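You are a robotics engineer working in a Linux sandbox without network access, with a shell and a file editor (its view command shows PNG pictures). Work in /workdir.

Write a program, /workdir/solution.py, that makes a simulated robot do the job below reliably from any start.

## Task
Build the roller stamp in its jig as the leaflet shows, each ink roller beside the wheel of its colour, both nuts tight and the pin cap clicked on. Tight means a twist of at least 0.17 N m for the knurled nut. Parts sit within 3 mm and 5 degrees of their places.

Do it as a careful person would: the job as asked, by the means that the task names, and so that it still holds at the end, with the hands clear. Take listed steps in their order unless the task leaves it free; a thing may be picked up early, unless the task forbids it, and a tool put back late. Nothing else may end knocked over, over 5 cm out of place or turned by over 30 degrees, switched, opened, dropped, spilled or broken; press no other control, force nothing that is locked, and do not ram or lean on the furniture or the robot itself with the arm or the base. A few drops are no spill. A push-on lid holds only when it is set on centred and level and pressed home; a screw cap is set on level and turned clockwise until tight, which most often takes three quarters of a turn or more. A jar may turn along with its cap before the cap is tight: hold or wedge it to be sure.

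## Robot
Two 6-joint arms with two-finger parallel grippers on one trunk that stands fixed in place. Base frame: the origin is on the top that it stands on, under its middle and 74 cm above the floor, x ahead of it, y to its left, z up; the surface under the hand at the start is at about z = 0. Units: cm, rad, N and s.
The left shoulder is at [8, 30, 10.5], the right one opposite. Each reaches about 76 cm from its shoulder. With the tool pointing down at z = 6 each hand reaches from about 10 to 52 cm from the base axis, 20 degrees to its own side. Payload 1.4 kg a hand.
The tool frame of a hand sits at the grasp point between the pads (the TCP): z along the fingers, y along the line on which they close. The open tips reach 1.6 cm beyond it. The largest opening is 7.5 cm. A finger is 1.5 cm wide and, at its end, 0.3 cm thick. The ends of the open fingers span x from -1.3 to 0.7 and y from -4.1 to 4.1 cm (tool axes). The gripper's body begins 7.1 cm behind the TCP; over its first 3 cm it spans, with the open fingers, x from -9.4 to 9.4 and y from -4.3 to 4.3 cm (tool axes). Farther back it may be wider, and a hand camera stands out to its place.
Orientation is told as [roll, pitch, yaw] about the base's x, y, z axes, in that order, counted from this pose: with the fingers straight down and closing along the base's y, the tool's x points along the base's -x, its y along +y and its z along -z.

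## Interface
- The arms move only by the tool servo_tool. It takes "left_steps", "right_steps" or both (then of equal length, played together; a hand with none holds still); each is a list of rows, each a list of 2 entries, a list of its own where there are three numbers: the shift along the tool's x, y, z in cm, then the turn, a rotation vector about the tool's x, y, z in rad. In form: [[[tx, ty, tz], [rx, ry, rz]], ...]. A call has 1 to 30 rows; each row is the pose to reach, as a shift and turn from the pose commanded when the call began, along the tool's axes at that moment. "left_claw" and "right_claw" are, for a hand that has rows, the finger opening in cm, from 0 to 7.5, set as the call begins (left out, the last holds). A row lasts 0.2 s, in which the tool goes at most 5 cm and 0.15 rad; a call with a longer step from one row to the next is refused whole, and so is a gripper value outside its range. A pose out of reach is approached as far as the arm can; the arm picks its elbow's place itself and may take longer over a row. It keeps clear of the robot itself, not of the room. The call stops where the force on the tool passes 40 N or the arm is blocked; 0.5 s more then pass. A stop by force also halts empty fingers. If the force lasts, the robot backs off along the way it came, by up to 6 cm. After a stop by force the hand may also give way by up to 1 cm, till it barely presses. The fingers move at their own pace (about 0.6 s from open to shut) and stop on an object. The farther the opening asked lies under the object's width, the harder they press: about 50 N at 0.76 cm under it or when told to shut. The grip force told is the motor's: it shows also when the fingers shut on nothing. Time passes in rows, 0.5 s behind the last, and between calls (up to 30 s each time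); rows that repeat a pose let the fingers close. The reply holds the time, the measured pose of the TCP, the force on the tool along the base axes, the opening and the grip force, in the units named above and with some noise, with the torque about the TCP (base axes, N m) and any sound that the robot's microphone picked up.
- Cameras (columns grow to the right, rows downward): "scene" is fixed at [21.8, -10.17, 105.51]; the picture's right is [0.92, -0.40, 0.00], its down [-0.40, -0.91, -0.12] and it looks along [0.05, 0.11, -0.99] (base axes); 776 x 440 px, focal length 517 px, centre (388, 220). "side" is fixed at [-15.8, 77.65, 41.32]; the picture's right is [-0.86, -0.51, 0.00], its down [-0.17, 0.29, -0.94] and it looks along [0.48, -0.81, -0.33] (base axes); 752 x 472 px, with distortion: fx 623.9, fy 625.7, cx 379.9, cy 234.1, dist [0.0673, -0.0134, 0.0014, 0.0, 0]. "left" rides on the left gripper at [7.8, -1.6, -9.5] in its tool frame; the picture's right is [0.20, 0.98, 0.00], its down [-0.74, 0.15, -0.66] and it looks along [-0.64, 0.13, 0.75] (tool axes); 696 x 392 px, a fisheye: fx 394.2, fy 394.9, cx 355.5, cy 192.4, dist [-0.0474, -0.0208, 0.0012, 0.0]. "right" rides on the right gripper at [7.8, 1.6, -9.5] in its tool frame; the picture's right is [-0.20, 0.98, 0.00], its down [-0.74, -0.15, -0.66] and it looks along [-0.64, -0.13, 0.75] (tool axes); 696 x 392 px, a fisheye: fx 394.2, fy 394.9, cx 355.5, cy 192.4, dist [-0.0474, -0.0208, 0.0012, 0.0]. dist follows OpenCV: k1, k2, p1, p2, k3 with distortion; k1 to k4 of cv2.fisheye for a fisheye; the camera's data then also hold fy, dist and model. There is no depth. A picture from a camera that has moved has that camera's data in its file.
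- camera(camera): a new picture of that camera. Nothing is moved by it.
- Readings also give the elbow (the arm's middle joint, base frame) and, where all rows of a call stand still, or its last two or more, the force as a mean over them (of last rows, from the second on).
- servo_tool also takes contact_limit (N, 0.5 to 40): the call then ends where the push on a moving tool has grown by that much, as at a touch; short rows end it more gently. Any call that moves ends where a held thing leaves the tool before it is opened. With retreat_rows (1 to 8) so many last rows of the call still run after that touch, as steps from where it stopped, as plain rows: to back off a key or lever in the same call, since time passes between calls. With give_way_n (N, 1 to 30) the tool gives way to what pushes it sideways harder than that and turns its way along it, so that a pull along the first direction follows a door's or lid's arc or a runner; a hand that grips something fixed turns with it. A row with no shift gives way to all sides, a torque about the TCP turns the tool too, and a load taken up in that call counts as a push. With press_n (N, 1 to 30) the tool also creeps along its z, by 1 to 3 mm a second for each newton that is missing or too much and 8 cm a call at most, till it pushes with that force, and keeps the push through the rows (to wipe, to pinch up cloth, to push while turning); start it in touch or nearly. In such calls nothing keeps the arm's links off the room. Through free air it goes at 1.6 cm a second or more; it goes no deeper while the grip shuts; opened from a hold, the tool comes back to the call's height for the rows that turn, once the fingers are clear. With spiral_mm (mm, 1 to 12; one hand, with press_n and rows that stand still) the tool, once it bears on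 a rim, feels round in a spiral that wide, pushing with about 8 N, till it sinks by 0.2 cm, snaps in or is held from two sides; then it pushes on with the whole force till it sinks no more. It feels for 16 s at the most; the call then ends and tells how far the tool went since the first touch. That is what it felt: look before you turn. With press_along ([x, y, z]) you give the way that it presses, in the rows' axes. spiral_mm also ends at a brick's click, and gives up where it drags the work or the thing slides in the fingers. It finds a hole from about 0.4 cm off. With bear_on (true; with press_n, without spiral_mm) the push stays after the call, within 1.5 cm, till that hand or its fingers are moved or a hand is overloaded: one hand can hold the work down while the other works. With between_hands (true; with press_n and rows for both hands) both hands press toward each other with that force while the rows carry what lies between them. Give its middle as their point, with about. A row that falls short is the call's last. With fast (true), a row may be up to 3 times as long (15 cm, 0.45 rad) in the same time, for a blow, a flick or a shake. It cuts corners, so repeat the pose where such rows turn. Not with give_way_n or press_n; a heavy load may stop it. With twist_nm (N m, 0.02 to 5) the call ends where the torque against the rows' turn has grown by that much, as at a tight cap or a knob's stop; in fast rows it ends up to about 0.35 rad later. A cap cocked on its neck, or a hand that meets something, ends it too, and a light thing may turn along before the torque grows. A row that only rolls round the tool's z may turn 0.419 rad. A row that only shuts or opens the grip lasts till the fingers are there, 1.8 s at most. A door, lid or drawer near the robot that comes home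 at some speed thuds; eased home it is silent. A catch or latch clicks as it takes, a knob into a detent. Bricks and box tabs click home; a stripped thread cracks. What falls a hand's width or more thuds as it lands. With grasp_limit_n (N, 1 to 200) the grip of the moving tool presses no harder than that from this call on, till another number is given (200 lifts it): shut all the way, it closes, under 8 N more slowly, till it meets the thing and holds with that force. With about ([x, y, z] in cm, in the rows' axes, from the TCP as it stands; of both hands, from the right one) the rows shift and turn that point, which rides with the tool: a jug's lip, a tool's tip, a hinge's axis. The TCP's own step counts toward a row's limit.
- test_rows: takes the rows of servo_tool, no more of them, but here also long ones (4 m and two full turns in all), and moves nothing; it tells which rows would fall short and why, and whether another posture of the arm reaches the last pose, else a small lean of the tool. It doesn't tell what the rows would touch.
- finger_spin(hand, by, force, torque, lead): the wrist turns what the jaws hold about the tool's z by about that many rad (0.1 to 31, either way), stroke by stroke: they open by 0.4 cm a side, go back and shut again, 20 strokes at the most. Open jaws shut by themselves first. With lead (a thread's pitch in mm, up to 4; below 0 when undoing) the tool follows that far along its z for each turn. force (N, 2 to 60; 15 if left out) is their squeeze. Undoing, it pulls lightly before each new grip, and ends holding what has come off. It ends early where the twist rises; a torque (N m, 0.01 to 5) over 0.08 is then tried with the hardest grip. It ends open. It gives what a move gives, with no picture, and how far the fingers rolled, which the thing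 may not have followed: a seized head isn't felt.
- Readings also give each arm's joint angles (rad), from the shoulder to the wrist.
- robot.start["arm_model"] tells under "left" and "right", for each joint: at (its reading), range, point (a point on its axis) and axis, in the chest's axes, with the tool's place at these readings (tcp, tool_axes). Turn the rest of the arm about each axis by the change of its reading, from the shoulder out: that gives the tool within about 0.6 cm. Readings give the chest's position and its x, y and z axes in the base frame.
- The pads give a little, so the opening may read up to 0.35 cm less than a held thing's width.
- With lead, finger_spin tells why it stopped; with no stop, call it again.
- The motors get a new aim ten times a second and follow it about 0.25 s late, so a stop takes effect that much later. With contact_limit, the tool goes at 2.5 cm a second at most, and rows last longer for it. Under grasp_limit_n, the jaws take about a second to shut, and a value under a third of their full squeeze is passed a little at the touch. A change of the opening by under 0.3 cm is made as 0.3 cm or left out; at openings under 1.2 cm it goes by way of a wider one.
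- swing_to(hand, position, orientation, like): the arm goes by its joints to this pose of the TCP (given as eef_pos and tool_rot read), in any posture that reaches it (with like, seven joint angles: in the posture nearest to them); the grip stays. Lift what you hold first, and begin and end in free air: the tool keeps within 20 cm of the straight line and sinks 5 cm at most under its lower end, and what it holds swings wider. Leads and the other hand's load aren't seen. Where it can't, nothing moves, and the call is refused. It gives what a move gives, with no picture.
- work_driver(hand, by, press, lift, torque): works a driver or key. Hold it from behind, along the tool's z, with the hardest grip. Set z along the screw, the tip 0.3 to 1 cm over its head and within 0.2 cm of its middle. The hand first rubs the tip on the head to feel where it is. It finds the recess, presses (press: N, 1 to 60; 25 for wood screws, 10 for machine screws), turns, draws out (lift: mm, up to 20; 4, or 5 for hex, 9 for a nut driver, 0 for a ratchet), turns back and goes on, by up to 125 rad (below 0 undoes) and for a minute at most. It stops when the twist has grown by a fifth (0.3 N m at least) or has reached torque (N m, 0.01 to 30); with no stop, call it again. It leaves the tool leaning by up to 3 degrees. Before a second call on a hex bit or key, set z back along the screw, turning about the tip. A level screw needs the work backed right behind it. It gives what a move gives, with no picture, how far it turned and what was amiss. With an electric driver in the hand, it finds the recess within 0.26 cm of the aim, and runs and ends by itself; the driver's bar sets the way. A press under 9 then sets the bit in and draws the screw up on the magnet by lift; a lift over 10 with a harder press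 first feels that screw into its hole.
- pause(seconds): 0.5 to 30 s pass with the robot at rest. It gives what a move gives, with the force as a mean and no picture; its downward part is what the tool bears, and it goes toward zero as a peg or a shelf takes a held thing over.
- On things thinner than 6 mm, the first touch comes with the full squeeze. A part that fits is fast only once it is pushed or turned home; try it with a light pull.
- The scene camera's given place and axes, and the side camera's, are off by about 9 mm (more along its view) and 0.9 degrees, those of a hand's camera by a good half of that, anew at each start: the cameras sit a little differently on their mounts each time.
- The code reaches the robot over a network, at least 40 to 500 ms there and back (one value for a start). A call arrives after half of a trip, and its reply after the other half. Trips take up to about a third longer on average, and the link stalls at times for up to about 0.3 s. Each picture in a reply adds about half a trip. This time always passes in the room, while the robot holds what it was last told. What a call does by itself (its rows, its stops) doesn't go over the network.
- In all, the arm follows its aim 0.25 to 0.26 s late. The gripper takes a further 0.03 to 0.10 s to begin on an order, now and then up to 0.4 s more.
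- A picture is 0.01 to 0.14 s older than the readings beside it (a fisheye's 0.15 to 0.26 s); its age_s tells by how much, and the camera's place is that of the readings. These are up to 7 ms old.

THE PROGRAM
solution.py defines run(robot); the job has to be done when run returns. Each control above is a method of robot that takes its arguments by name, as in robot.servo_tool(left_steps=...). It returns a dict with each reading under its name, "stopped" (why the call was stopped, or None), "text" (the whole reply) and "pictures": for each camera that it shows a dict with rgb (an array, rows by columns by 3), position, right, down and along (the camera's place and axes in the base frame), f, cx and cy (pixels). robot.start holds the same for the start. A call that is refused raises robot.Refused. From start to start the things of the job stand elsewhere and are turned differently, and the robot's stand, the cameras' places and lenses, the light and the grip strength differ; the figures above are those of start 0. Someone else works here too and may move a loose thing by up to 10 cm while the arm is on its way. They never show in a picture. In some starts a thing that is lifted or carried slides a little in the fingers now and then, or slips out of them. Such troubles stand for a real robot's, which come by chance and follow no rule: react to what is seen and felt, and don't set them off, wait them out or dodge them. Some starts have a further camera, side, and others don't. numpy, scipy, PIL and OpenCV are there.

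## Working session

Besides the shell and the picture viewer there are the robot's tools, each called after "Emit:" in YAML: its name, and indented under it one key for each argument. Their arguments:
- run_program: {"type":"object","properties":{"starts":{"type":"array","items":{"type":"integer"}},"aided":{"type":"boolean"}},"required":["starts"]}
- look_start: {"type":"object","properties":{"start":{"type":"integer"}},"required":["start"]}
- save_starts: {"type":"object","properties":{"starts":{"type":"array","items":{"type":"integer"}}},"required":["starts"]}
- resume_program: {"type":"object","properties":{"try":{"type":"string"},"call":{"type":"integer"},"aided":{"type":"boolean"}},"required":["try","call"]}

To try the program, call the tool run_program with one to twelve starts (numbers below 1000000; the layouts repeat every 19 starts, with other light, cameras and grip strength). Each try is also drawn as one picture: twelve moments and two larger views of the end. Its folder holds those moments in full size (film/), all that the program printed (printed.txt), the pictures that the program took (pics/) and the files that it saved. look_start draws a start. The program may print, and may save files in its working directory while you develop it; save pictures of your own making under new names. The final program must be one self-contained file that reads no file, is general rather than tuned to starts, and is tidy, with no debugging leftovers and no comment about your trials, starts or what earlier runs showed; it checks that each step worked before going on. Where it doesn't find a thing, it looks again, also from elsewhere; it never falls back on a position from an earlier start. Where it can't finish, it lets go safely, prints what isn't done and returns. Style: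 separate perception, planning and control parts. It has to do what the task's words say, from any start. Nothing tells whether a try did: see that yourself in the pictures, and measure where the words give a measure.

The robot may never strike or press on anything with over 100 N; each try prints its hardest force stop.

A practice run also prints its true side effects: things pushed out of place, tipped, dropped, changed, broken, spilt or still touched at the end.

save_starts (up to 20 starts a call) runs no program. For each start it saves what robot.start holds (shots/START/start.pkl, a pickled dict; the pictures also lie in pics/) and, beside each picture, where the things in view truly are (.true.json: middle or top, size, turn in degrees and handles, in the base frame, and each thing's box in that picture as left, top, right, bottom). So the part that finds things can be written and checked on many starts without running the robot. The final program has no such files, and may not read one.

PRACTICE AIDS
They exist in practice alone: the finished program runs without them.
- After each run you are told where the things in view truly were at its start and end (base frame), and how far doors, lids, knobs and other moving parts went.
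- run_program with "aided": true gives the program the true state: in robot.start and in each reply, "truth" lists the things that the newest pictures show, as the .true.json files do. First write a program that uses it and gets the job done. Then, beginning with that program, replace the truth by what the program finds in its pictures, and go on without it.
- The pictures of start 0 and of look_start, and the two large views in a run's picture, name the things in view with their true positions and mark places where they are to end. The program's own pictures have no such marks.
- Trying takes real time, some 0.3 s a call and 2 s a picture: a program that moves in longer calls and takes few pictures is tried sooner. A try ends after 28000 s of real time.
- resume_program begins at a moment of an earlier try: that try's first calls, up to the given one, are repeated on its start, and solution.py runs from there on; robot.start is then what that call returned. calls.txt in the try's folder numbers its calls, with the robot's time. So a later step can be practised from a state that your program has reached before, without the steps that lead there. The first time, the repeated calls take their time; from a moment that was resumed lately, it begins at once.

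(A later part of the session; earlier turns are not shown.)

View /tmp/a.png

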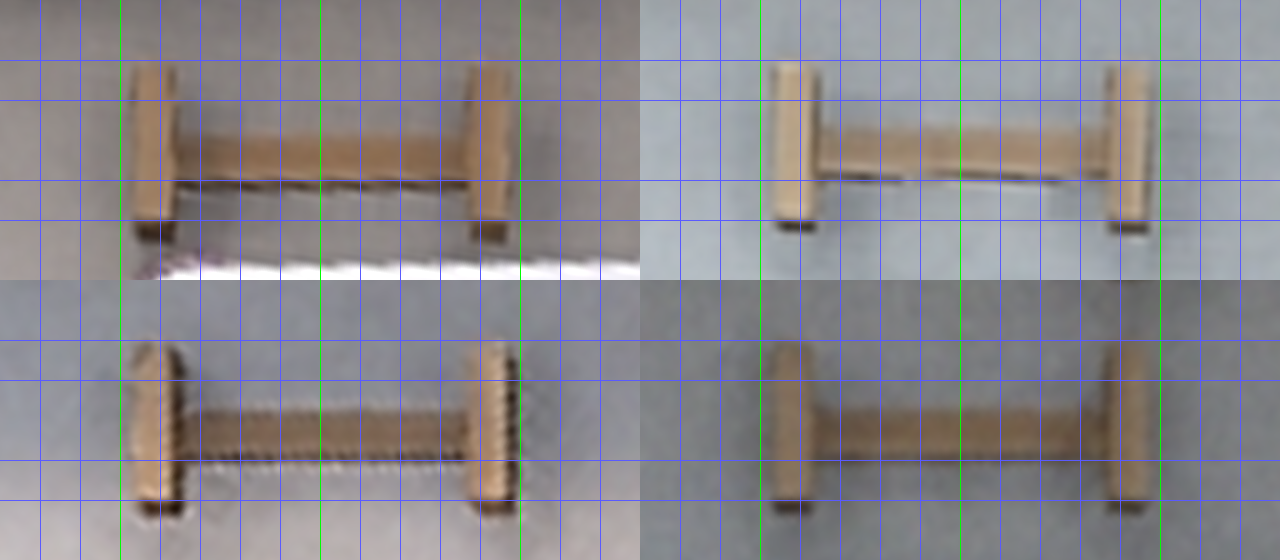

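```bash
cd /workdir && wc -l src/*.py && cat src/00_header.py src/10_geometry.py src/15_solids.py src/20_things.py
```

```text
   14 src/00_header.py
  187 src/10_geometry.py
   67 src/15_solids.py
  169 src/20_things.py
  179 src/30_edges.py
  218 src/35_finding.py
  136 src/40_calibration.py
   61 src/45_table.py
  256 src/50_planning.py
  100 src/60_control.py
  322 src/65_hand.py
  158 src/70_job.py
 1867 total
"""Builds the roller stamp in its jig."""

from collections import namedtuple
from copy import copy
from functools import cached_property, lru_cache, partial
from itertools import chain, product
from operator import attrgetter

import cv2
import numpy as np
from scipy import ndimage
from scipy.spatial import ConvexHull
from scipy.spatial.transform import Rotation

# ======================================================================================
# Geometry: poses are 4 x 4 matrices, lengths are in cm
# ======================================================================================

UP = np.array([0.0, 0.0, 1.0])
TOOL_DOWN = np.diag([-1.0, 1.0, -1.0])


def rot(vector):
    return Rotation.from_rotvec(vector).as_matrix()


def rot_log(matrix):
    return Rotation.from_matrix(matrix).as_rotvec()


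def pose(position=(0, 0, 0), axes=None):
    out = np.eye(4)
    out[:3, 3] = position
    if axes is not None:
        out[:3, :3] = axes
    return out


def flat_pose(x, y, yaw=0.0, z=0.0):
    return pose((x, y, z), rot([0, 0, yaw]))


def small_pose(step):
    """The pose for a shift (first three numbers) and a rotation vector (last three)."""
    return pose(step[:3], rot(step[3:6]))


def pose_step(origin, target):
    """The shift and turn, in the axes of `origin`, that lead to `target`."""
    relative = inverse(origin) @ target
    return np.r_[relative[:3, 3], rot_log(relative[:3, :3])]


def inverse(frame):
    return pose(-frame[:3, :3].T @ frame[:3, 3], frame[:3, :3].T)


def apply(frame, points):
    return np.asarray(points, float) @ frame[:3, :3].T + frame[:3, 3]


def shifted(frame, shift):
    return pose(frame[:3, 3] + shift, frame[:3, :3])


def unit(vectors):
    return vectors / (np.linalg.norm(vectors, axis=-1, keepdims=True) + 1e-12)


def apart(frame, other):
    """The level distance between two poses."""
    return np.linalg.norm(frame[:2, 3] - other[:2, 3])


def heading(frame):
    return np.arctan2(frame[1, 0], frame[0, 0])


def wrap(angle):
    return (angle + np.pi) % (2 * np.pi) - np.pi


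def jacobian(function, x, step=1e-4):
    base = function(x)
    return np.stack([(function(x + step * e) - base) / step for e in np.eye(len(x))], -1)


class Kinematics:
    """Closed-form kinematics of one arm, for single poses or stacks of them."""

    JOINTS = [0, 1, 3, 4, 5, 6]
    SQUARE = np.array([0, 0, np.pi / 2, np.pi / 2, np.pi / 2, 0])

    def __init__(self, start, side):
        model = start["arm_model"][side]
        self.limits = np.array(model["range"])[self.JOINTS]
        points = np.array(model["point"] + [model["tcp"]])[self.JOINTS + [7]]
        points = points + np.round(start["chest position"], 1)
        axes = unit(np.array(model["axis"])[self.JOINTS])
        for j, turn in enumerate(self.SQUARE - np.array(model["at"])[self.JOINTS]):
            spin = rot(axes[j] * turn)
            points[j + 1:] = (points[j + 1:] - points[j]) @ spin.T + points[j]
            axes[j + 1:] = axes[j + 1:] @ spin.T
        self.hand = np.sign(axes[0, 2])
        self.base = np.r_[points[0, :2], 0.0]
        wrist = np.array([points[5, 0], points[5, 1], points[4, 2]])
        self.links = np.diff([self.base, *points[1:4], wrist], axis=0) * [1, 0, 1]
        self.tool = TOOL_DOWN @ (points[6] - wrist) * [1, 0, 1]
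        self.stand = np.eye(4)

    def displaced(self, step):
        """The same arm, shifted and leaning a little about its foot."""
        other = copy(self)
        other.stand = pose(self.base) @ small_pose(step) @ pose(-self.base)
        return other

    def chain(self, q):
        """The tool's pose, and the points of shoulder, elbow, wrist pitch and wrist centre."""
        q = np.asarray(q, float) - self.SQUARE
        swing = self.hand * q[..., 0]
        pitch = np.cumsum(q[..., :4] * [0, 1, 1, 1], axis=-1)
        out = np.cumsum(np.cos(pitch) * self.links[:, 0] + np.sin(pitch) * self.links[:, 2], -1)
        high = np.cumsum(np.cos(pitch) * self.links[:, 2] - np.sin(pitch) * self.links[:, 0], -1)
        points = self.base + np.stack([out * np.cos(swing)[..., None], out * np.sin(swing)[..., None], high], -1)
        angles = np.stack([pitch[..., 3], -self.hand * q[..., 4], -self.hand * q[..., 5]], -1)
        axes = rot(swing[..., None] * UP) @ Rotation.from_euler("YXZ", angles).as_matrix() @ TOOL_DOWN
        frame = np.zeros(q.shape[:-1] + (4, 4))
        frame[..., :3, :3] = axes
        frame[..., :3, 3] = points[..., 3, :] + axes @ self.tool
        frame[..., 3, 3] = 1
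        return self.stand @ frame, apply(self.stand, points)

    def forward(self, q):
        return self.chain(q)[0]

    def loads(self, q):
        """How hard the arm's weight turns each joint, in units of what is usual there."""
        tool, (shoulder, elbow, wrist, centre) = self.chain(q)
        out, hand = rot(self.hand * q[0] * UP)[0] * [1, -1, 0], apply(tool, (-2, 0, -9))
        return np.array([0, (1.2 * elbow + 1.3 * wrist + 0.75 * hand - 3.25 * shoulder) @ out / 100,
                         (0.8 * wrist + 0.75 * hand - 1.55 * elbow) @ out / 40, (hand - wrist) @ out / 10,
                         np.cross(out, hand - centre)[2] * self.hand / 10, 0])

    def solve(self, frame):
        """Joint angles for a pose, and their least room to a limit (negative: out of reach)."""
        frame = inverse(self.stand) @ frame
        axes = frame[..., :3, :3]
        wrist = frame[..., :3, 3] - axes @ self.tool - self.base
        swing = np.arctan2(wrist[..., 1], wrist[..., 0])
        local = rot(-swing[..., None] * UP) @ axes @ TOOL_DOWN
        pitch, roll, spin = np.moveaxis(Rotation.from_matrix(local).as_euler("YXZ"), -1, 0)
        shoulder, upper, fore, drop = self.links
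        out = np.hypot(wrist[..., 0], wrist[..., 1]) - shoulder[0] - np.sin(pitch) * drop[2]
        high = wrist[..., 2] - shoulder[2] - np.cos(pitch) * drop[2]
        a, b, span = np.linalg.norm(upper), np.linalg.norm(fore), np.hypot(out, high)
        stretch = (span ** 2 - a ** 2 - b ** 2) / (2 * a * b)
        bend = np.arccos(np.clip(stretch, -1, 1))
        lean = np.arctan2(out, high) - np.arctan2(b * np.sin(bend), a + b * np.cos(bend))
        q2 = lean - np.arctan2(upper[0], upper[2])
        q3 = lean + bend - np.arctan2(fore[0], fore[2]) - q2
        q = np.stack([self.hand * swing, q2, q3, pitch - q2 - q3, -self.hand * roll, -self.hand * spin], -1)
        q = q + self.SQUARE
        room = np.minimum(q - self.limits[:, 0], self.limits[:, 1] - q).min(-1)
        return q, np.minimum(room, 3 * (0.95 - stretch))


class Camera:
    """A camera's lens (pinhole, radial or fisheye) and its pose as the robot tells it."""

    def __init__(self, picture):
        axes = np.column_stack([picture["right"], picture["down"], picture["along"]])
        self.told = pose(picture["position"], rot(rot_log(axes)))
        self.focal = np.array([picture["f"], picture.get("fy", picture["f"])])
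        self.centre = np.array([picture["cx"], picture["cy"]])
        self.fisheye = picture.get("model") == "fisheye"
        dist = np.asarray(picture.get("dist", np.zeros(4)), float)
        self.terms = np.r_[dist[:4][::-1] if self.fisheye else dist[:2][::-1], 1.0]
        self.size = np.array(picture["rgb"].shape[1::-1])

    def project(self, points):
        """Pixels of points that are given in the camera's own axes."""
        off = np.hypot(points[..., 0], points[..., 1]) + 1e-9
        angle = np.minimum(np.arctan2(off, points[..., 2]), 1.25)
        radius = angle if self.fisheye else np.tan(np.minimum(angle, 1.0))
        radius = radius * np.polyval(self.terms, radius ** 2)
        return points[..., :2] * (radius / off)[..., None] * self.focal + self.centre

    def rays(self, pixels):
        """Unit rays through pixels, in the camera's own axes."""
        plane = (np.asarray(pixels, float) - self.centre) / self.focal
        seen = np.hypot(plane[..., 0], plane[..., 1]) + 1e-9
        radius = seen
        for _ in range(8):
            radius = np.minimum(seen / np.polyval(self.terms, radius ** 2), 1.3)
        angle = radius if self.fisheye else np.arctan(radius)
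        return np.concatenate([plane * (np.sin(angle) / seen)[..., None], np.cos(angle)[..., None]], -1)

    def shows(self, pixels, border=0.0):
        return np.all((pixels >= border) & (pixels <= self.size - 1 - border), axis=-1)


class Solid:
    """A convex body of one material: it hides things, shows an outline and can be bumped into."""

    def __init__(self, corners, material="any", traced=True):
        hull = ConvexHull(corners)
        self.corners, self.material, self.traced = hull.points, material, traced
        self.planes, face = np.unique(np.round(hull.equations, 6) + 0.0, axis=0, return_inverse=True)
        face = face.ravel()
        pairs = [(*np.delete(simplex, k), face[i], face[j])
                 for i, (simplex, beside) in enumerate(zip(hull.simplices, hull.neighbors))
                 for k, j in enumerate(beside) if face[i] < face[j]]
        self.edges = np.array(pairs)

    def moved(self, frame, traced=None):
        other = copy(self)
        other.corners = apply(frame, self.corners)
        normals = self.planes[:, :3] @ frame[:3, :3].T
        other.planes = np.column_stack([normals, self.planes[:, 3] - normals @ frame[:3, 3]])
        other.traced = self.traced if traced is None else traced
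        return other

    def distance(self, points):
        """How far points lie outside, at least (negative inside)."""
        return (points @ self.planes[:, :3].T + self.planes[:, 3]).max(-1)

    def depth(self, rays):
        """How far unit rays from the origin go until they meet the body (inf: they miss it)."""
        out = np.full(len(rays), np.inf)
        middle = self.corners.mean(0)
        size = np.linalg.norm(self.corners - middle, axis=1).max()
        close = middle @ middle - (rays @ middle) ** 2 < size ** 2
        slope = rays[close] @ self.planes[:, :3].T
        reach = -self.planes[:, 3] / np.where(np.abs(slope) < 1e-9, 1e-9, slope)
        enter = np.where(slope < 0, reach, 0.0).max(-1)
        leave = np.where(slope >= 0, reach, np.inf).min(-1)
        out[close] = np.where((enter < leave) & (enter > 0), enter, np.inf)
        return out

    def outline(self, spacing):
        """Points on the outline as the origin sees it, `spacing` rad apart, and outward normals."""
        facing = self.planes[:, 3] > 0
        edges = self.edges[facing[self.edges[:, 2]] != facing[self.edges[:, 3]]]
        a, b = self.corners[edges[:, 0]], self.corners[edges[:, 1]]
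        ends = np.r_[0.0, np.cumsum(np.linalg.norm(unit(a) - unit(b), axis=1))]
        marks = np.arange(spacing / 2, ends[-1], spacing)
        k = np.searchsorted(ends, marks) - 1
        share = (marks - ends[k]) / (ends[k + 1] - ends[k])
        normals = unit(np.cross(a, b))[k]
        return a[k] + (b - a)[k] * share[:, None], -normals * np.sign(normals @ self.corners.mean(0))[:, None]


def box(xs, ys, zs, material="any", traced=True):
    return Solid(np.array(list(product(xs, ys, zs)), float), material, traced)


def drum(radius, zs, material="any", ys=(0.0,), x=0.0, traced=True, sides=32):
    """An upright cylinder; with several radii a barrel, with two ys a bar with round ends."""
    angles = np.linspace(0, 2 * np.pi, sides, endpoint=False)
    radii = np.broadcast_to(radius, len(zs)) * (1 + (np.pi / sides) ** 2 / 3)
    return Solid(np.array([(x + r * np.cos(a), y + r * np.sin(a), z)
                           for r, z in zip(radii, zs) for y in ys for a in angles]), material, traced)


def moved(solids, frame, traced=None):
    return [solid.moved(frame, traced) for solid in solids]


# ======================================================================================
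# The things of the job: their looks, their sizes and the leaflet's order
# ======================================================================================

# Brightness, red over green and green over blue (logarithms, against the table top), and how
# much the brightness varies.
MATERIALS = {
    "table": ((0.0, 0.0, 0.0), 0.2),
    "wood": ((-0.3, 0.25, 0.32), 0.15),
    "stop": ((-0.75, 0.3, 0.17), 0.15),
    "steel": ((0.0, -0.03, -0.06), 0.6),
    "rod": ((-0.35, 0.0, 0.0), 0.6),
    "finger": ((-1.1, 0.0, 0.0), 0.25),
    "black": ((-1.1, -0.03, -0.06), 0.25),
    "bore": ((-1.5, 0.0, 0.0), 0.3),
    "hub": ((0.15, 0.0, 0.0), 0.2),
    "tread": ((-0.4, 0.15, 0.15), 0.25),
    "brass": ((-0.4, 0.15, 0.6), 0.6),
    "thread": ((-1.3, 0.2, 0.75), 0.3),
    "gloss": ((-0.45, 0.36, 0.06), 0.6),
    "brown": ((-0.65, 0.3, 0.06), 0.4),
    "red": ((-0.6, 0.95, 0.0), 0.25),
    "yellow": ((-0.25, 0.14, 0.85), 0.25),
    "green": ((-0.55, -0.63, 0.46), 0.25),
    "blue": ((-0.5, -0.37, -0.55), 0.25),
    "purple": ((-0.45, 0.35, -0.68), 0.25),
}
COLOURS = ("red", "yellow", "green", "blue", "purple")

# The jig's frame has its origin on the table under the stamp, and y along the stamp.
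Rod = namedtuple("Rod", "y radius top")
AXLE, PIN, POST = Rod(6.25, 0.4, 12.3), Rod(2.57, 0.3, 12.4), Rod(-6.25, 0.4, 12.3)
RODS = (AXLE, PIN, POST)
FLOOR, COLLAR, PITCH, DECK = 1.6, 0.35, 1.9, 11.6


def board_solids():
    """The jig: a board with six stops, between which the stamp's frame has a little play."""
    solids = [box((-3.97, 3.97), (-10.48, 10.48), (0, 1.16), "wood")]
    for end in (-1, 1):
        solids.append(box((-1.18, 1.18), (7.83 * end, 9.09 * end), (1.16, 1.57), "stop"))
        for side in (-1, 1):
            solids.append(box((1.6 * side, 2.78 * side), (3.81 * end, 6.19 * end), (1.16, 1.57), "stop"))
            solids.append(drum(0.31, (1.16, 1.31), "steel", (9.6 * end,), 3.0 * side, sides=12))
    return solids


def frame_solids():
    rods = [drum(rod.radius - np.array([0, 0, 0.11]), (FLOOR, rod.top - 0.25, rod.top), "rod", (rod.y,), sides=16)
            for rod in RODS]
    return rods + [drum(1.6, (1.16, FLOOR), "steel", (AXLE.y, POST.y)),
                   drum(0.8, (FLOOR, FLOOR + COLLAR), ys=(AXLE.y,), traced=False, sides=12)]


# The leaflet's origin is on the table under the middle of its lower edge; its sheet leans back.
SHEET = pose(axes=rot([0, 0.59, 0]))


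def leaflet_solid():
    """The leaflet with the room under it."""
    sheet = apply(SHEET, list(product([-0.15], (-21.3, 21.3), (0.0, 32.2))))
    return Solid(np.vstack([sheet, sheet * [1, 1, 0] + [2.0, 0, 0]]), traced=False)


def leaflet_lines():
    """Points on the lines that frame the leaflet's lower panels, and the way that each line runs."""
    rows = [(0, y, z, 0, 1, 0) for z in (1.6, 10.3, 19.0) for y in np.arange(-20, 20.1, 1.0)]
    columns = [(0, 8.08 * k, z, 0, 0, 1) for k in np.arange(-2.5, 3) for z in np.arange(2, 19, 0.8)
               if z > 10.3 or k not in (-1.5, 0.5)]
    lines = np.array(rows + columns, float)
    return apply(SHEET, lines[:, :3]), apply(SHEET, lines[:, 3:])


def stand_solids():
    """The robot's mast and the feet of its arms, in the base frame."""
    solids = [drum(5.6, (0, 5.0), traced=False, sides=12), drum(4.2, (5.0, 30.0), x=-1.0, traced=False, sides=12)]
    for y in (-30.0, 30.0):
        solids += [box((2.3, 9.7), (y - 10.2, y + 10.2), (0, 0.6), traced=False),
                   drum(4.8, (0, 14.0), ys=(y,), x=6.0, traced=False, sides=12)]
    return solids


BOARD, FRAME, LEAFLET, STAND = board_solids(), frame_solids(), leaflet_solid(), stand_solids()


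def bore(radius, height, y=0.0, material="bore"):
    return drum(radius, (height, height + 0.01), material, (y,), sides=20)


class Shape:
    """A kind of part, with its origin under its middle; the fingertips go `pinch` above that."""

    def __init__(self, name, material, radius, height, pinch, solids, ys=(0.0,)):
        self.name, self.material, self.solids = name, material, solids
        self.radius, self.height, self.pinch = radius, height, pinch
        self.hull = drum(radius, (0, height), ys=ys, sides=12, traced=False)


WHEELS = [Shape(f"{colour} wheel", colour, 2.45, 1.2, 0.15, [
    drum(2.3, (0, 1.19), "tread", traced=False), drum(2.15, (1.19, 1.2), colour), bore(0.45, 1.2)])
    for colour in COLOURS]
ROLLERS = [Shape(f"{colour} roller", colour, 1.2, 1.9, 0.4, [
    drum((1.05, 1.2, 1.2, 1.05), (0.28, 0.4, 1.5, 1.62), colour), drum(0.78, (0.04, 1.86), "hub"), bore(0.36, 1.86)])
    for colour in COLOURS]
SPACER = Shape("spacer", "black", 1.0, 0.7, 0.05, [drum(1.0, (0.04, 0.66), "black"), drum(0.45, (0.66, 0.67), traced=False)])
GRIP = Shape("grip", "brown", 1.5, 9.6, 4.0, [
    drum((1.41, 1.5, 1.41), (0.02, 4.8, 9.57), "brown"), drum(1.4, (9.57, 9.58), "gloss"), bore(0.45, 9.58)])
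PLATE = Shape("side plate", "steel", 1.6, 0.4, -0.4, [
    drum(1.6, (0.39, 0.4), "steel", (AXLE.y, POST.y)), drum(1.59, (0, 0.39), "stop", (AXLE.y, POST.y), traced=False),
    *(bore(rod.radius + 0.045, 0.4, rod.y) for rod in RODS)], ys=(AXLE.y, POST.y))
NUT = Shape("nut", "brass", 1.2, 1.2, 0.25, [
    drum(1.2, (0.03, 1.14), "brass"), drum(1.2, (1.14, 1.15), "brass"), bore(0.42, 1.15, material="thread")])
CAP = Shape("pin cap", "black", 0.7, 1.4, 0.35, [drum((0.7, 0.7, 0.5, 0.2), (0.03, 1.2, 1.32, 1.4), "black")])

# The side plate is laid out on two bars of this height.
PLATE_REST = 1.2
BARS = box((-1.9, 1.9), (-5.0, 5.0), (0, PLATE_REST), traced=False)

Step = namedtuple("Step", "shape y seat top")


def leaflet_steps():
    """Each part with the place of its origin in the jig, and the height at which it meets its rod."""
    steps = []
    for level, wheel in enumerate(WHEELS):
        seat = FLOOR + COLLAR + level * PITCH
        if level:
            steps.append(Step(SPACER, AXLE.y, seat - SPACER.height, AXLE.top))
        steps.append(Step(wheel, AXLE.y, seat, AXLE.top))
    steps += [Step(roller, PIN.y, FLOOR + level * PITCH, PIN.top) for level, roller in enumerate(ROLLERS)]
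    return steps + [Step(GRIP, POST.y, FLOOR, POST.top), Step(PLATE, 0.0, DECK - PLATE.height, AXLE.top + 0.3),
                    Step(NUT, AXLE.y, DECK, AXLE.top), Step(NUT, POST.y, DECK, POST.top), Step(CAP, PIN.y, DECK, PIN.top)]


STEPS = leaflet_steps()

# Sections through a finger, from its tip: z, front x, back x, inner y and outer y.
FINGER = ((1.58, 0.72, -0.49, -0.013, 0.29), (-1.1, 0.72, -2.865, 0.074, 0.763),
          (-4.77, 0.7, -6.14, 0.318, 2.306), (-6.3, 0.75, -9.4, 0.35, 2.5))
TIP = np.array([0.12, 0.0, FINGER[0][0]])


@lru_cache(maxsize=None)
def finger_slabs(side):
    return [Solid(np.array([(x, side * y, z) for z, front, back, inner, outer in FINGER[k:k + 2]
                            for x, y in ((front, inner), (front, outer), (back, inner), (back, outer - 0.1))]),
                  *(("finger", True) if k < 2 else ("any", False))) for k in range(3)]


def finger_solids(width, traced=False):
    """What a hand's camera sees of its own gripper, in the tool's axes."""
    slabs = [slab.moved(pose((0, side * width / 2, 0)), traced and slab.traced)
             for side in (-1, 1) for slab in finger_slabs(side)]
    return slabs + [box((-9.4, 0.9), (-4.5, 4.5), (-9, -5.7), traced=False)]


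def arm_solids(kinematics, joints):
    """Rough hulls of an arm's links and its gripper, in the base frame."""
    tool, hinges = kinematics.chain(joints)
    ball = 4.6 * unit(np.array([way for way in product((-1, 0, 1), repeat=3) if any(way)], float))
    links = [Solid(np.vstack([a + ball, b + ball]), traced=False) for a, b in zip(hinges, hinges[1:])]
    return links + moved([box((-9.4, 10.0), (-4.5, 4.5), (-16, -5.7), traced=False), *finger_solids(7.5)], tool)


def camera_mount(side):
    """The pose in which a hand's camera is meant to sit on the tool."""
    place = np.array([7.8, -1.6 if side == "left" else 1.6, -9.5])
    along, right = -unit(place + 0.34 * UP), unit(np.cross(UP, place))
    return pose(place, np.column_stack([right, np.cross(along, right), along]))
```

```bash
cd /workdir && cat src/30_edges.py src/35_finding.py
```

```text
# ======================================================================================
# Perception: pictures, and fitting the outlines of known shapes to them
# ======================================================================================

EDGE_NOISE = 1.5


class View:
    """A picture with its camera's best known pose; `tones` are brightness and two colour axes."""

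    def __init__(self, picture):
        self.camera = Camera(picture)
        self.pose = self.camera.told
        self.rgb = picture["rgb"].astype(np.float32)
        self.linear = 255 * (self.rgb / 255) ** 2.2
        logs = np.log(self.rgb + 12.0)
        tones = np.dstack([logs.mean(-1), logs[..., 0] - logs[..., 1], logs[..., 1] - logs[..., 2]])
        usual = tones[::4, ::4].reshape(-1, 3)
        usual = usual[usual[:, 0] > np.percentile(usual[:, 0], 45)]
        self.tones = tones - np.median(usual, axis=0)
        self.spread_slants = {}

    @cached_property
    def slants(self):
        """For eight directions, how clearly each pixel lies on an edge that runs across it."""
        tones = cv2.GaussianBlur(self.tones, (0, 0), 0.9) * np.float32([1.0, 1.3, 1.3])
        dx, dy = (cv2.Sobel(tones, -1, k, 1 - k, scale=1 / 8) for k in (1, 0))
        steep = [np.linalg.norm(dx * np.cos(a) + dy * np.sin(a), axis=2) for a in np.arange(8, dtype=np.float32) * np.pi / 8]
        clear = np.maximum(steep - 1.5 * np.roll(steep, 4, axis=0) - 0.006, 0)
        return clear / (clear + 0.025)

    def slants_within(self, reach):
        """The same for edges up to `reach` px away, less what clutter gives in every direction."""
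        if reach not in self.spread_slants:
            maps = np.array([cv2.GaussianBlur(cv2.dilate(slant, disc(reach - 1)), (0, 0), reach / 2) for slant in self.slants])
            self.spread_slants[reach] = np.pad(maps - 0.7 * maps.mean(0), ((0, 0), (1, 1), (1, 1)))
        return self.spread_slants[reach]

    def pixels(self, points):
        return self.camera.project(apply(inverse(self.pose), points))

    def ground(self, pixels, height):
        """Where the rays through pixels come down to a height."""
        rays = self.camera.rays(pixels) @ self.pose[:3, :3].T
        reach = (height - self.pose[2, 3]) / np.minimum(rays[..., 2], -1e-3)
        return self.pose[:3, 3] + rays * reach[..., None]


def sample(image, pixels):
    """The image at a grid (rows by columns by 2) of pixels."""
    pixels = pixels.astype(np.float32)
    return cv2.remap(image, pixels[..., 0], pixels[..., 1], cv2.INTER_CUBIC, borderMode=cv2.BORDER_REPLICATE)


def nearest_solid(solids, rays):
    """For each ray, the index of the first solid that it meets (-1: none) and the distance."""
    depths = np.array([solid.depth(rays) for solid in solids])
    return np.where(np.isfinite(depths.min(0)), depths.argmin(0), -1), depths.min(0)


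Edges = namedtuple("Edges", "points pixels normals contrast owner")


def contrast_filter(inside, outside):
    """Weights on the tones that give 1 for the step between two materials; zeros if it is unsure."""
    (tone_in, spread_in), (tone_out, spread_out) = MATERIALS[inside], MATERIALS[outside]
    step = np.subtract(tone_out, tone_in)
    weights = step / np.array([spread_in ** 2 + spread_out ** 2, 0.015, 0.015])
    return weights / (weights @ step) if weights @ step > 2.0 else np.zeros(3)


def visible_edges(camera, solids, spacing, room=2.0):
    """The outline points of the traced solids (in the camera's axes) that show against something else."""
    outlines = [(k, *solid.outline(spacing / camera.focal[0])) for k, solid in enumerate(solids) if solid.traced]
    owner = np.concatenate([np.full(len(points), k) for k, points, _ in outlines])
    points, outward = (np.concatenate([outline[i] for outline in outlines]) for i in (1, 2))
    pixels = camera.project(points)
    keep = camera.shows(pixels, 3.0) & (points[:, 2] > 0.5)
    owner, points, outward, pixels = owner[keep], points[keep], outward[keep], pixels[keep]
    along = unit(camera.project(points + 0.01 * np.cross(unit(points), outward)) - pixels)
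    normals = along[:, ::-1] * [1, -1]
    normals *= np.sign(np.sum(normals * (camera.project(points + 0.01 * outward) - pixels), 1))[:, None]
    probes = pixels + normals * np.array([-room, -0.4, 0.4, room])[:, None, None]
    hit, depth = (a.reshape(4, -1) for a in nearest_solid(solids, camera.rays(probes.reshape(-1, 2))))
    seen = np.array([solid.material for solid in solids] + ["table"])[hit]
    keep = (hit[1] == owner) & (seen[0] == seen[1]) & (seen[2] == seen[3]) & (seen[1] != seen[2])
    keep &= (depth[2] > np.linalg.norm(points, axis=1) - 0.25) & (seen[2] != "any")
    pairs = list(zip(seen[1][keep], seen[2][keep]))
    filters = {pair: contrast_filter(*pair) for pair in set(pairs)}
    contrast = np.array([filters[pair] for pair in pairs]).reshape(-1, 3)
    return Edges(points[keep], pixels[keep], normals[keep], contrast, owner[keep])


def find_edges(view, edges, reach):
    """How far along its normal each edge is seen (px), and whether it is seen at all."""
    offsets = np.arange(-np.ceil(reach) - 3, np.ceil(reach) + 3.1, 0.5)
    grid = edges.pixels[:, None] + edges.normals[:, None] * offsets[:, None]
    beside = edges.normals[:, None, ::-1] * [1, -1]
    tones = sum(sample(view.tones, grid + k * beside) for k in (-1, 0, 1)) / 3
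    colours = sum(sample(view.linear, grid + k * beside) for k in (-1, 0, 1)) / 3
    slope = 6 * ndimage.gaussian_filter1d(tones, 1.6, axis=1, order=1)
    strength = np.where(edges.contrast.any(1)[:, None], np.einsum("nsc,nc->ns", slope, edges.contrast),
                        np.linalg.norm(slope, axis=2) / 0.4)
    peaks = (strength >= np.roll(strength, 1, 1)) & (strength >= np.roll(strength, -1, 1)) & (np.abs(offsets) <= reach)
    score = np.where(peaks, np.minimum(strength, 1.2) * np.exp(-0.5 * (offsets / reach) ** 2), 0.0)
    best, rows = np.clip(score.argmax(1), 5, len(offsets) - 6), np.arange(len(score))[:, None]
    window = best[:, None] + np.arange(-4, 5)
    profile = colours[rows, window]
    across = profile[:, -3:].mean(1) - profile[:, :3].mean(1)
    rise = np.maximum(np.einsum("nsc,nc->ns", np.diff(profile, axis=1), across), 0.0) ** 2 + 1e-6
    found = np.sum(rise * (offsets[window][:, :-1] + 0.25), 1) / rise.sum(1)
    return found, (score.max(1) > 0.2) & view.camera.shows(edges.pixels + edges.normals * found[:, None], 2.0)


def search_edges(view, trace, size):
    """The x, of `size` standard normal numbers, that lays an outline best on the picture's edges.

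    trace(x) gives the normals of the outline near x, and its pixels as a function of x.
    """
    random = np.random.default_rng(0)
    swarm, best = 1.2 * random.normal(size=(min(6000, 30 * 4 ** size), size)), np.zeros(size)
    for reach in (7, 4, 2):
        normals, pixels_at = trace(best)
        if len(normals) < 8:
            break
        keep = np.unique(np.linspace(0, len(normals) - 1, 220).astype(int))
        slope = jacobian(pixels_at, best)[keep]
        origin = pixels_at(best)[keep] - slope @ best + 1.5
        slant = np.round(np.arctan2(*normals[keep].T[::-1]) * 8 / np.pi).astype(int) % 8
        stiffness = np.eye(size) + np.einsum("nki,nkj->ij", slope, slope) / len(keep) / reach ** 2
        for scatter in (0.7, 0.4, 0.2):
            pixels = origin + (swarm @ slope.reshape(-1, size).T).reshape(len(swarm), -1, 2)
            column, row = np.moveaxis(np.clip(pixels, 0, view.camera.size + 1).astype(int), -1, 0)
            scores = 100 * view.slants_within(reach)[slant, row, column].mean(1) - np.sum(swarm ** 2, 1) / 2
            leaders = swarm[np.argsort(-scores)[:len(swarm) // 40 + 10]]
            steps = random.normal(size=(min(len(swarm), 1500), size)) @ np.linalg.inv(np.linalg.cholesky(stiffness))
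            best, swarm = leaders[0], np.vstack([leaders, leaders[random.integers(len(leaders), size=len(steps))] + scatter * steps])
    return best


Fit = namedtuple("Fit", "x information support count")


def fit_outline(view, bodies, placing, size, fixed=()):
    """Finds the x, of `size` standard normal numbers, for which some bodies match the picture.

    Each body is a list of solids, and placing(x) gives their poses in the camera's axes; `fixed`
    solids are in these axes already. `support` is the matched share of `count` outline points.
    """
    body_of = np.repeat(np.arange(len(bodies)), [len(body) for body in bodies])

    def outline(x, spacing):
        frames = placing(x)
        solids = [solid for body, frame in zip(bodies, frames) for solid in moved(body, frame)]
        edges = visible_edges(view.camera, solids + list(fixed), spacing)

        def pixels_at(other):
            shifts = (np.array(placing(other)) @ np.linalg.inv(frames))[body_of[edges.owner]]
            return view.camera.project(np.einsum("nij,nj->ni", shifts[:, :3, :3], edges.points) + shifts[:, :3, 3])

        return edges, pixels_at

    def trace(x):
        edges, pixels_at = outline(x, 4.0)
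        return edges.normals, pixels_at

    x = search_edges(view, trace, size)
    for reach in (4.0, 2.5, 2.0):
        edges, pixels_at = outline(x, 2.5)
        if len(edges.points) < 8:
            return Fit(x, np.zeros((size, size)), 0.0, 0)
        found, seen = find_edges(view, edges, reach)
        slope, start = np.einsum("nk,nki->ni", edges.normals, jacobian(pixels_at, x)), x
        for scale in np.geomspace(reach, max(0.35, reach / 5), 5):
            miss = slope @ (x - start) - found
            weights = seen / (1 + (miss / scale) ** 2) ** 2 / EDGE_NOISE ** 2
            information = slope.T @ (slope * weights[:, None])
            x = x - np.linalg.solve(information + np.eye(size), slope.T @ (weights * miss) + x)
    return Fit(x, information, float(np.mean(seen & (np.abs(slope @ (x - start) - found) < 0.9))), len(found))
# ======================================================================================
# Perception: finding things on the table
# ======================================================================================

Sighting = namedtuple("Sighting", "shape pose score")
TONE_WEIGHTS = np.array([0.5, 1.0, 1.0])


def top_view(view, height, step):
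    """The tones as seen from above on the plane at a height, where they show, and each pixel's place."""
    x, y = np.meshgrid(np.arange(-5, 72, step), np.arange(-62, 78, step))
    places = np.stack([x, y, np.full_like(x, height)], -1)
    pixels = view.pixels(places)
    return sample(view.tones, pixels), view.camera.shows(pixels), places


def disc(radius):
    return cv2.getStructuringElement(cv2.MORPH_ELLIPSE, (2 * round(radius) + 1,) * 2)


def peaks(image, least, radius, most):
    """The rows and columns of an image's highest local peaks."""
    found = np.argwhere((image > least) & (image >= cv2.dilate(image, disc(radius))))
    return tuple(found[np.argsort(-image[tuple(found.T)])[:most]].T)


def material_mask(tones, material, step):
    """The pixels of a top view that may show a material."""
    tones = cv2.GaussianBlur(tones, (0, 0), 0.15 / step)
    if material == "black":
        darkness = cv2.morphologyEx(tones[..., 0], cv2.MORPH_BLACKHAT, np.ones((round(5 / step),) * 2, np.uint8))
        return (darkness > 0.42) & (tones[..., 0] < -0.45) & (np.hypot(tones[..., 1], tones[..., 2]) < 0.25)
    hue = unit(np.array(MATERIALS[material][0][1:]))
    along, across = tones[..., 1:] @ hue, tones[..., 1:] @ [-hue[1], hue[0]]
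    return (along > (0.13 if material == "brown" else 0.2)) & (np.abs(across) < 0.04 + 0.22 * along)


def window(view, solids):
    """A grid of pixels over some solids and a margin round them, and their size in pixels."""
    corners = view.pixels(np.vstack([solid.corners for solid in solids]))
    low, high = corners.min(0), corners.max(0)
    size = (high - low).min()
    return np.stack(np.meshgrid(*np.linspace(low - 0.2 * size - 1, high + 0.2 * size + 1, 26).T), -1), size


def expected_tones(view, solids, pixels):
    """The tones that solids in the base frame would give to a grid of pixels (nan where they could
    be anything), as bright as they show within their range; and which solid each pixel shows."""
    hit, _ = nearest_solid(moved(solids, inverse(view.pose)), view.camera.rays(pixels.reshape(-1, 2)))
    hit, light = hit.reshape(pixels.shape[:2]), sample(view.tones[..., 0], pixels)
    tones = np.zeros((*hit.shape, 3))
    for k in np.unique(hit[hit >= 0]):
        tone, spread = MATERIALS.get(solids[k].material, ([np.nan] * 3, 0.0))
        tones[hit == k] = np.clip(light[hit == k].mean(), tone[0] - spread, tone[0] + spread), *tone[1:]
    return tones, hit


def resemblance(view, solids, around, slack):
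    """How well the picture correlates with these solids on their surroundings (1 at best), and
    at which shift in pixels; `slack` is the largest shift tried, as a share of their size."""
    pixels, size = window(view, solids)
    expected, hit = expected_tones(view, [*solids, *around], pixels)
    known = np.isfinite(expected[..., 0]) & view.camera.shows(pixels)
    if (known & (hit >= 0) & (hit < len(solids))).sum() < 30:
        return 0.0, np.zeros(2)
    expected, cell = np.nan_to_num(expected, nan=-0.5), (pixels[1, 1] - pixels[0, 0])[::-1]
    expected = np.dstack([ndimage.gaussian_filter(expected[..., k], blur / cell + 0.3)
                          for k, blur in enumerate((0.5, 1.1, 1.1))])
    shifts = np.array(list(product(np.linspace(-1, 1, 7), repeat=2))) * slack * size
    a, b = expected[known], sample(view.tones, pixels[known] + shifts[:, None])
    a, b = ((tones - tones.mean(-2, keepdims=True)) * TONE_WEIGHTS for tones in (a, b))
    scores = np.sum(a * b, axis=(1, 2)) / np.sqrt(np.sum(a * a) * np.sum(b * b, axis=(1, 2)) + 1e-9)
    return float(scores.max() * known.mean() ** 0.3), shifts[scores.argmax()]


def presence(view, solids, around):
    """How much better the picture fits with these solids than without (-1 to 1); None if they wouldn't show."""
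    pixels, _ = window(view, solids)
    (there, hit), (gone, _) = (expected_tones(view, things, pixels) for things in ([*solids, *around], around))
    telling = (hit >= 0) & (hit < len(solids)) & np.isfinite(there + gone).all(-1) & view.camera.shows(pixels)
    if telling.sum() < 35:
        return None
    seen = sample(view.tones, pixels)[telling]
    near, far = (np.linalg.norm((tones[telling] - seen) * TONE_WEIGHTS, axis=1).mean() for tones in (there, gone))
    return (far - near) / (far + near)


def in_sight(view, points, around):
    """Whether points within the robot's reach show in the picture, from above and past the solids around."""
    local = apply(inverse(view.pose), points)
    _, depth = nearest_solid(moved(around, inverse(view.pose)), unit(local))
    near = (np.hypot(points[:, 0] - 6, np.abs(points[:, 1]) - 30) < 62) & (unit(points - view.pose[:3, 3])[:, 2] < -0.42)
    return near & view.camera.shows(view.camera.project(local)) & (depth > np.linalg.norm(local, axis=1))


def sight(view, shape, middle, around):
    """The best match for an upright round part whose middle is near a point."""
    for slack in (0.27, 0.08):
        score, shift = resemblance(view, moved(shape.solids, flat_pose(*middle[:2])), around, slack)
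        middle = view.ground(view.pixels(middle) + shift, middle[2])
        if score < 0.45:
            break
    return Sighting(shape, flat_pose(*middle[:2]), score)


def find_round_parts(view, shapes, around, step=0.2):
    """Upright round parts that the picture seems to show; `around` are solids known to be there."""
    tops = {height: top_view(view, height, step) for height in (0.9, 4.5, 7.5)}
    sightings = []
    for shape in shapes:
        patch = np.mean([material_mask(tones, shape.material, step) & shown
                         for height, (tones, shown, _) in tops.items() if height < max(shape.height, 1)], axis=0)
        core, halo = (cv2.filter2D(patch, -1, kernel / kernel.sum())
                      for kernel in (disc(shape.radius / step), disc((shape.radius + 1) / step)))
        places = tops[0.9][2][peaks(cv2.GaussianBlur(core - halo, (0, 0), 0.3 / step), 0.1, shape.radius / step, 100)]
        places[:, 2] = shape.height / 2
        sightings += [sight(view, shape, middle, around) for middle in places[in_sight(view, places, around)][:20]]
    return distinct([part for part in sightings if part.score > 0.62 and stands_free(part, around)])


def stands_free(part, around):
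    return all(solid.distance(part.pose[:3, 3] + UP * 0.3) > max(part.shape.radius - 0.6, 0.5) for solid in around)


def distinct(sightings):
    """The best of each group of sightings that claim the same place."""
    kept = []
    for new in sorted(sightings, key=lambda sighting: -sighting.score):
        if all(apart(new.pose, old.pose) > max(new.shape.radius, old.shape.radius) for old in kept):
            kept.append(new)
    return kept


def find_jig(view, step=0.3):
    """The pose of the jig's wooden board, but for half a turn; None if it doesn't show."""
    tones, shown, places = top_view(view, 1.0, step)
    wood = np.float32(material_mask(tones, "wood", step) & shown)
    evidence = (shown & (tones[..., 0] > -0.85)) * (2 * wood - 1)
    grid = np.stack(np.meshgrid(*[np.arange(-45, 46) * step] * 2, [0.0]), -1)[:, :, 0]
    best = []
    for yaw in np.arange(-np.pi / 2, np.pi / 2, 0.04):
        x, y, _ = np.abs(np.moveaxis(grid @ rot(UP * yaw), -1, 0))
        board, rim = (x < 4.0) & (y < 10.5), (x < 5.5) & (y < 12.0)
        sign = np.where(board, (x > 2.8) | (y > 9.0), -1.0 * rim).astype(np.float32)
        scores = cv2.filter2D(evidence, -1, sign, borderType=cv2.BORDER_CONSTANT)
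        filled = cv2.filter2D(wood, -1, np.maximum(sign, 0), borderType=cv2.BORDER_CONSTANT) / np.maximum(sign, 0).sum()
        scores = np.where(filled > 0.35, scores / np.abs(sign).sum(), 0)
        best.append((scores.max(), *places.reshape(-1, 3)[scores.argmax(), :2], yaw))
    return flat_pose(*max(best)[1:]) if max(best)[0] > 0.4 else None


def find_leaflet(view, jig):
    """The leaflet that stands beyond the jig, from the lines of its print."""
    points, ways = leaflet_lines()
    shifts = np.array(list(product(np.arange(12, 24, 0.3), np.arange(-20, 20, 0.4), [0.0]))) + jig[:3, 3]
    lines, best = view.slants_within(2), []
    for yaw in np.arange(-0.3, 0.3, 0.02):
        turned = apply(flat_pose(0, 0, yaw), np.array([points, points + ways]))
        dx, dy = np.diff(view.pixels(turned + shifts.mean(0)), axis=0)[0].T
        slant = np.round(np.arctan2(dx, -dy) * 8 / np.pi).astype(int) % 8
        column, row = np.clip(view.pixels(turned[0] + shifts[:, None]) + 1.5, 0, view.camera.size + 1).astype(int).T
        scores = lines[slant[:, None], row, column].mean(0)
        best.append((scores.max(), *shifts[scores.argmax(), :2], yaw))
    return flat_pose(*max(best)[1:])


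def find_plate(view, around, step=0.1):
    """The side plate, from the row of its three holes and its outline; an empty list if it doesn't show."""
    tones, shown, places = top_view(view, PLATE_REST + PLATE.height, step)
    ring = cv2.circle(np.zeros((21, 21), np.uint8), (10, 10), 9, 1, 1)
    light, colour = cv2.GaussianBlur(tones[..., 0], (0, 0), 1.5), np.hypot(tones[..., 1], tones[..., 2])
    dots = np.where(shown & (cv2.dilate(colour, ring) < 0.3), cv2.erode(light, ring) - light, 0)
    found = peaks(dots, 0.04, 4, 600)
    clear = in_sight(view, places[found] + UP * 0.2, around)
    holes, strength = places[found][clear], dots[found][clear]
    rows = []
    for a, b in np.argwhere(np.abs(np.linalg.norm(holes[:, None] - holes, axis=2) - (AXLE.y - POST.y)) < 0.45):
        misses = np.linalg.norm(holes - holes[a] - (holes[b] - holes[a]) * (AXLE.y - PIN.y) / (AXLE.y - POST.y), axis=1)
        if misses.min() < 0.35:
            (x, y, _), (dx, dy, _) = (holes[a] + holes[b]) / 2, holes[a] - holes[b]
            rows.append((strength[[a, b, misses.argmin()]].min(), x, y, np.arctan2(-dx, dy)))
    sightings = []
    for _, *rough in sorted(rows)[-5:]:
        def at(x):
            return flat_pose(*(rough + x * [0.15, 0.15, 0.02]), PLATE_REST)

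        fit = fit_outline(view, [PLATE.solids], lambda x: [inverse(view.pose) @ at(x)], 3, moved(around, inverse(view.pose)))
        sightings += [Sighting(PLATE, at(fit.x), fit.support)] if fit.support > 0.6 and fit.count > 30 else []
    return distinct(sightings)


def find_bare_spots(view, places, radius):
    """Whether the picture shows nothing but table top within a radius of each place."""
    grid = np.array(list(product(np.linspace(-radius, radius, 21), np.linspace(-radius, radius, 21), [0.0])))
    pixels = view.pixels(places[:, None] + grid)
    tones = sample(view.tones, pixels)
    even = np.abs(tones - np.median(tones, axis=1, keepdims=True)).max((1, 2)) < 0.3
    return even & view.camera.shows(pixels).all(1) & (np.abs(np.median(tones, axis=1)).max(1) < 0.6)


def fit_camera(view, solids):
    """The pose of a fixed camera, from solids whose places are known; as told if they don't show."""
    spread = np.array([1.0, 1.0, 1.5, 0.016, 0.016, 0.016])
    fit = fit_outline(view, [solids], lambda x: [inverse(view.camera.told @ small_pose(x * spread))], 6)
    return view.camera.told @ small_pose(fit.x * spread * (fit.support > 0.6))


def fit_load(view, shape, held, mount, fixed):
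    """The pose of a part in the tool's axes, where it was last known at `held`; None if it isn't there."""
    pinch = pose((0, 0, TIP[2] - 0.5))
    for spread, least in (([0.15, 0.04, 0.12, 0.008, 0.03, 0.008], 0.6), ([0.5, 0.04, 0.5, 0.015, 0.15, 0.015], 0.55)):
        def at(x):
            return pinch @ small_pose(x * spread) @ inverse(pinch) @ held

        fit = fit_outline(view, [shape.solids], lambda x: [inverse(mount) @ at(x)], 6, fixed)
        if fit.support > least:
            return at(fit.x)
    return None
```

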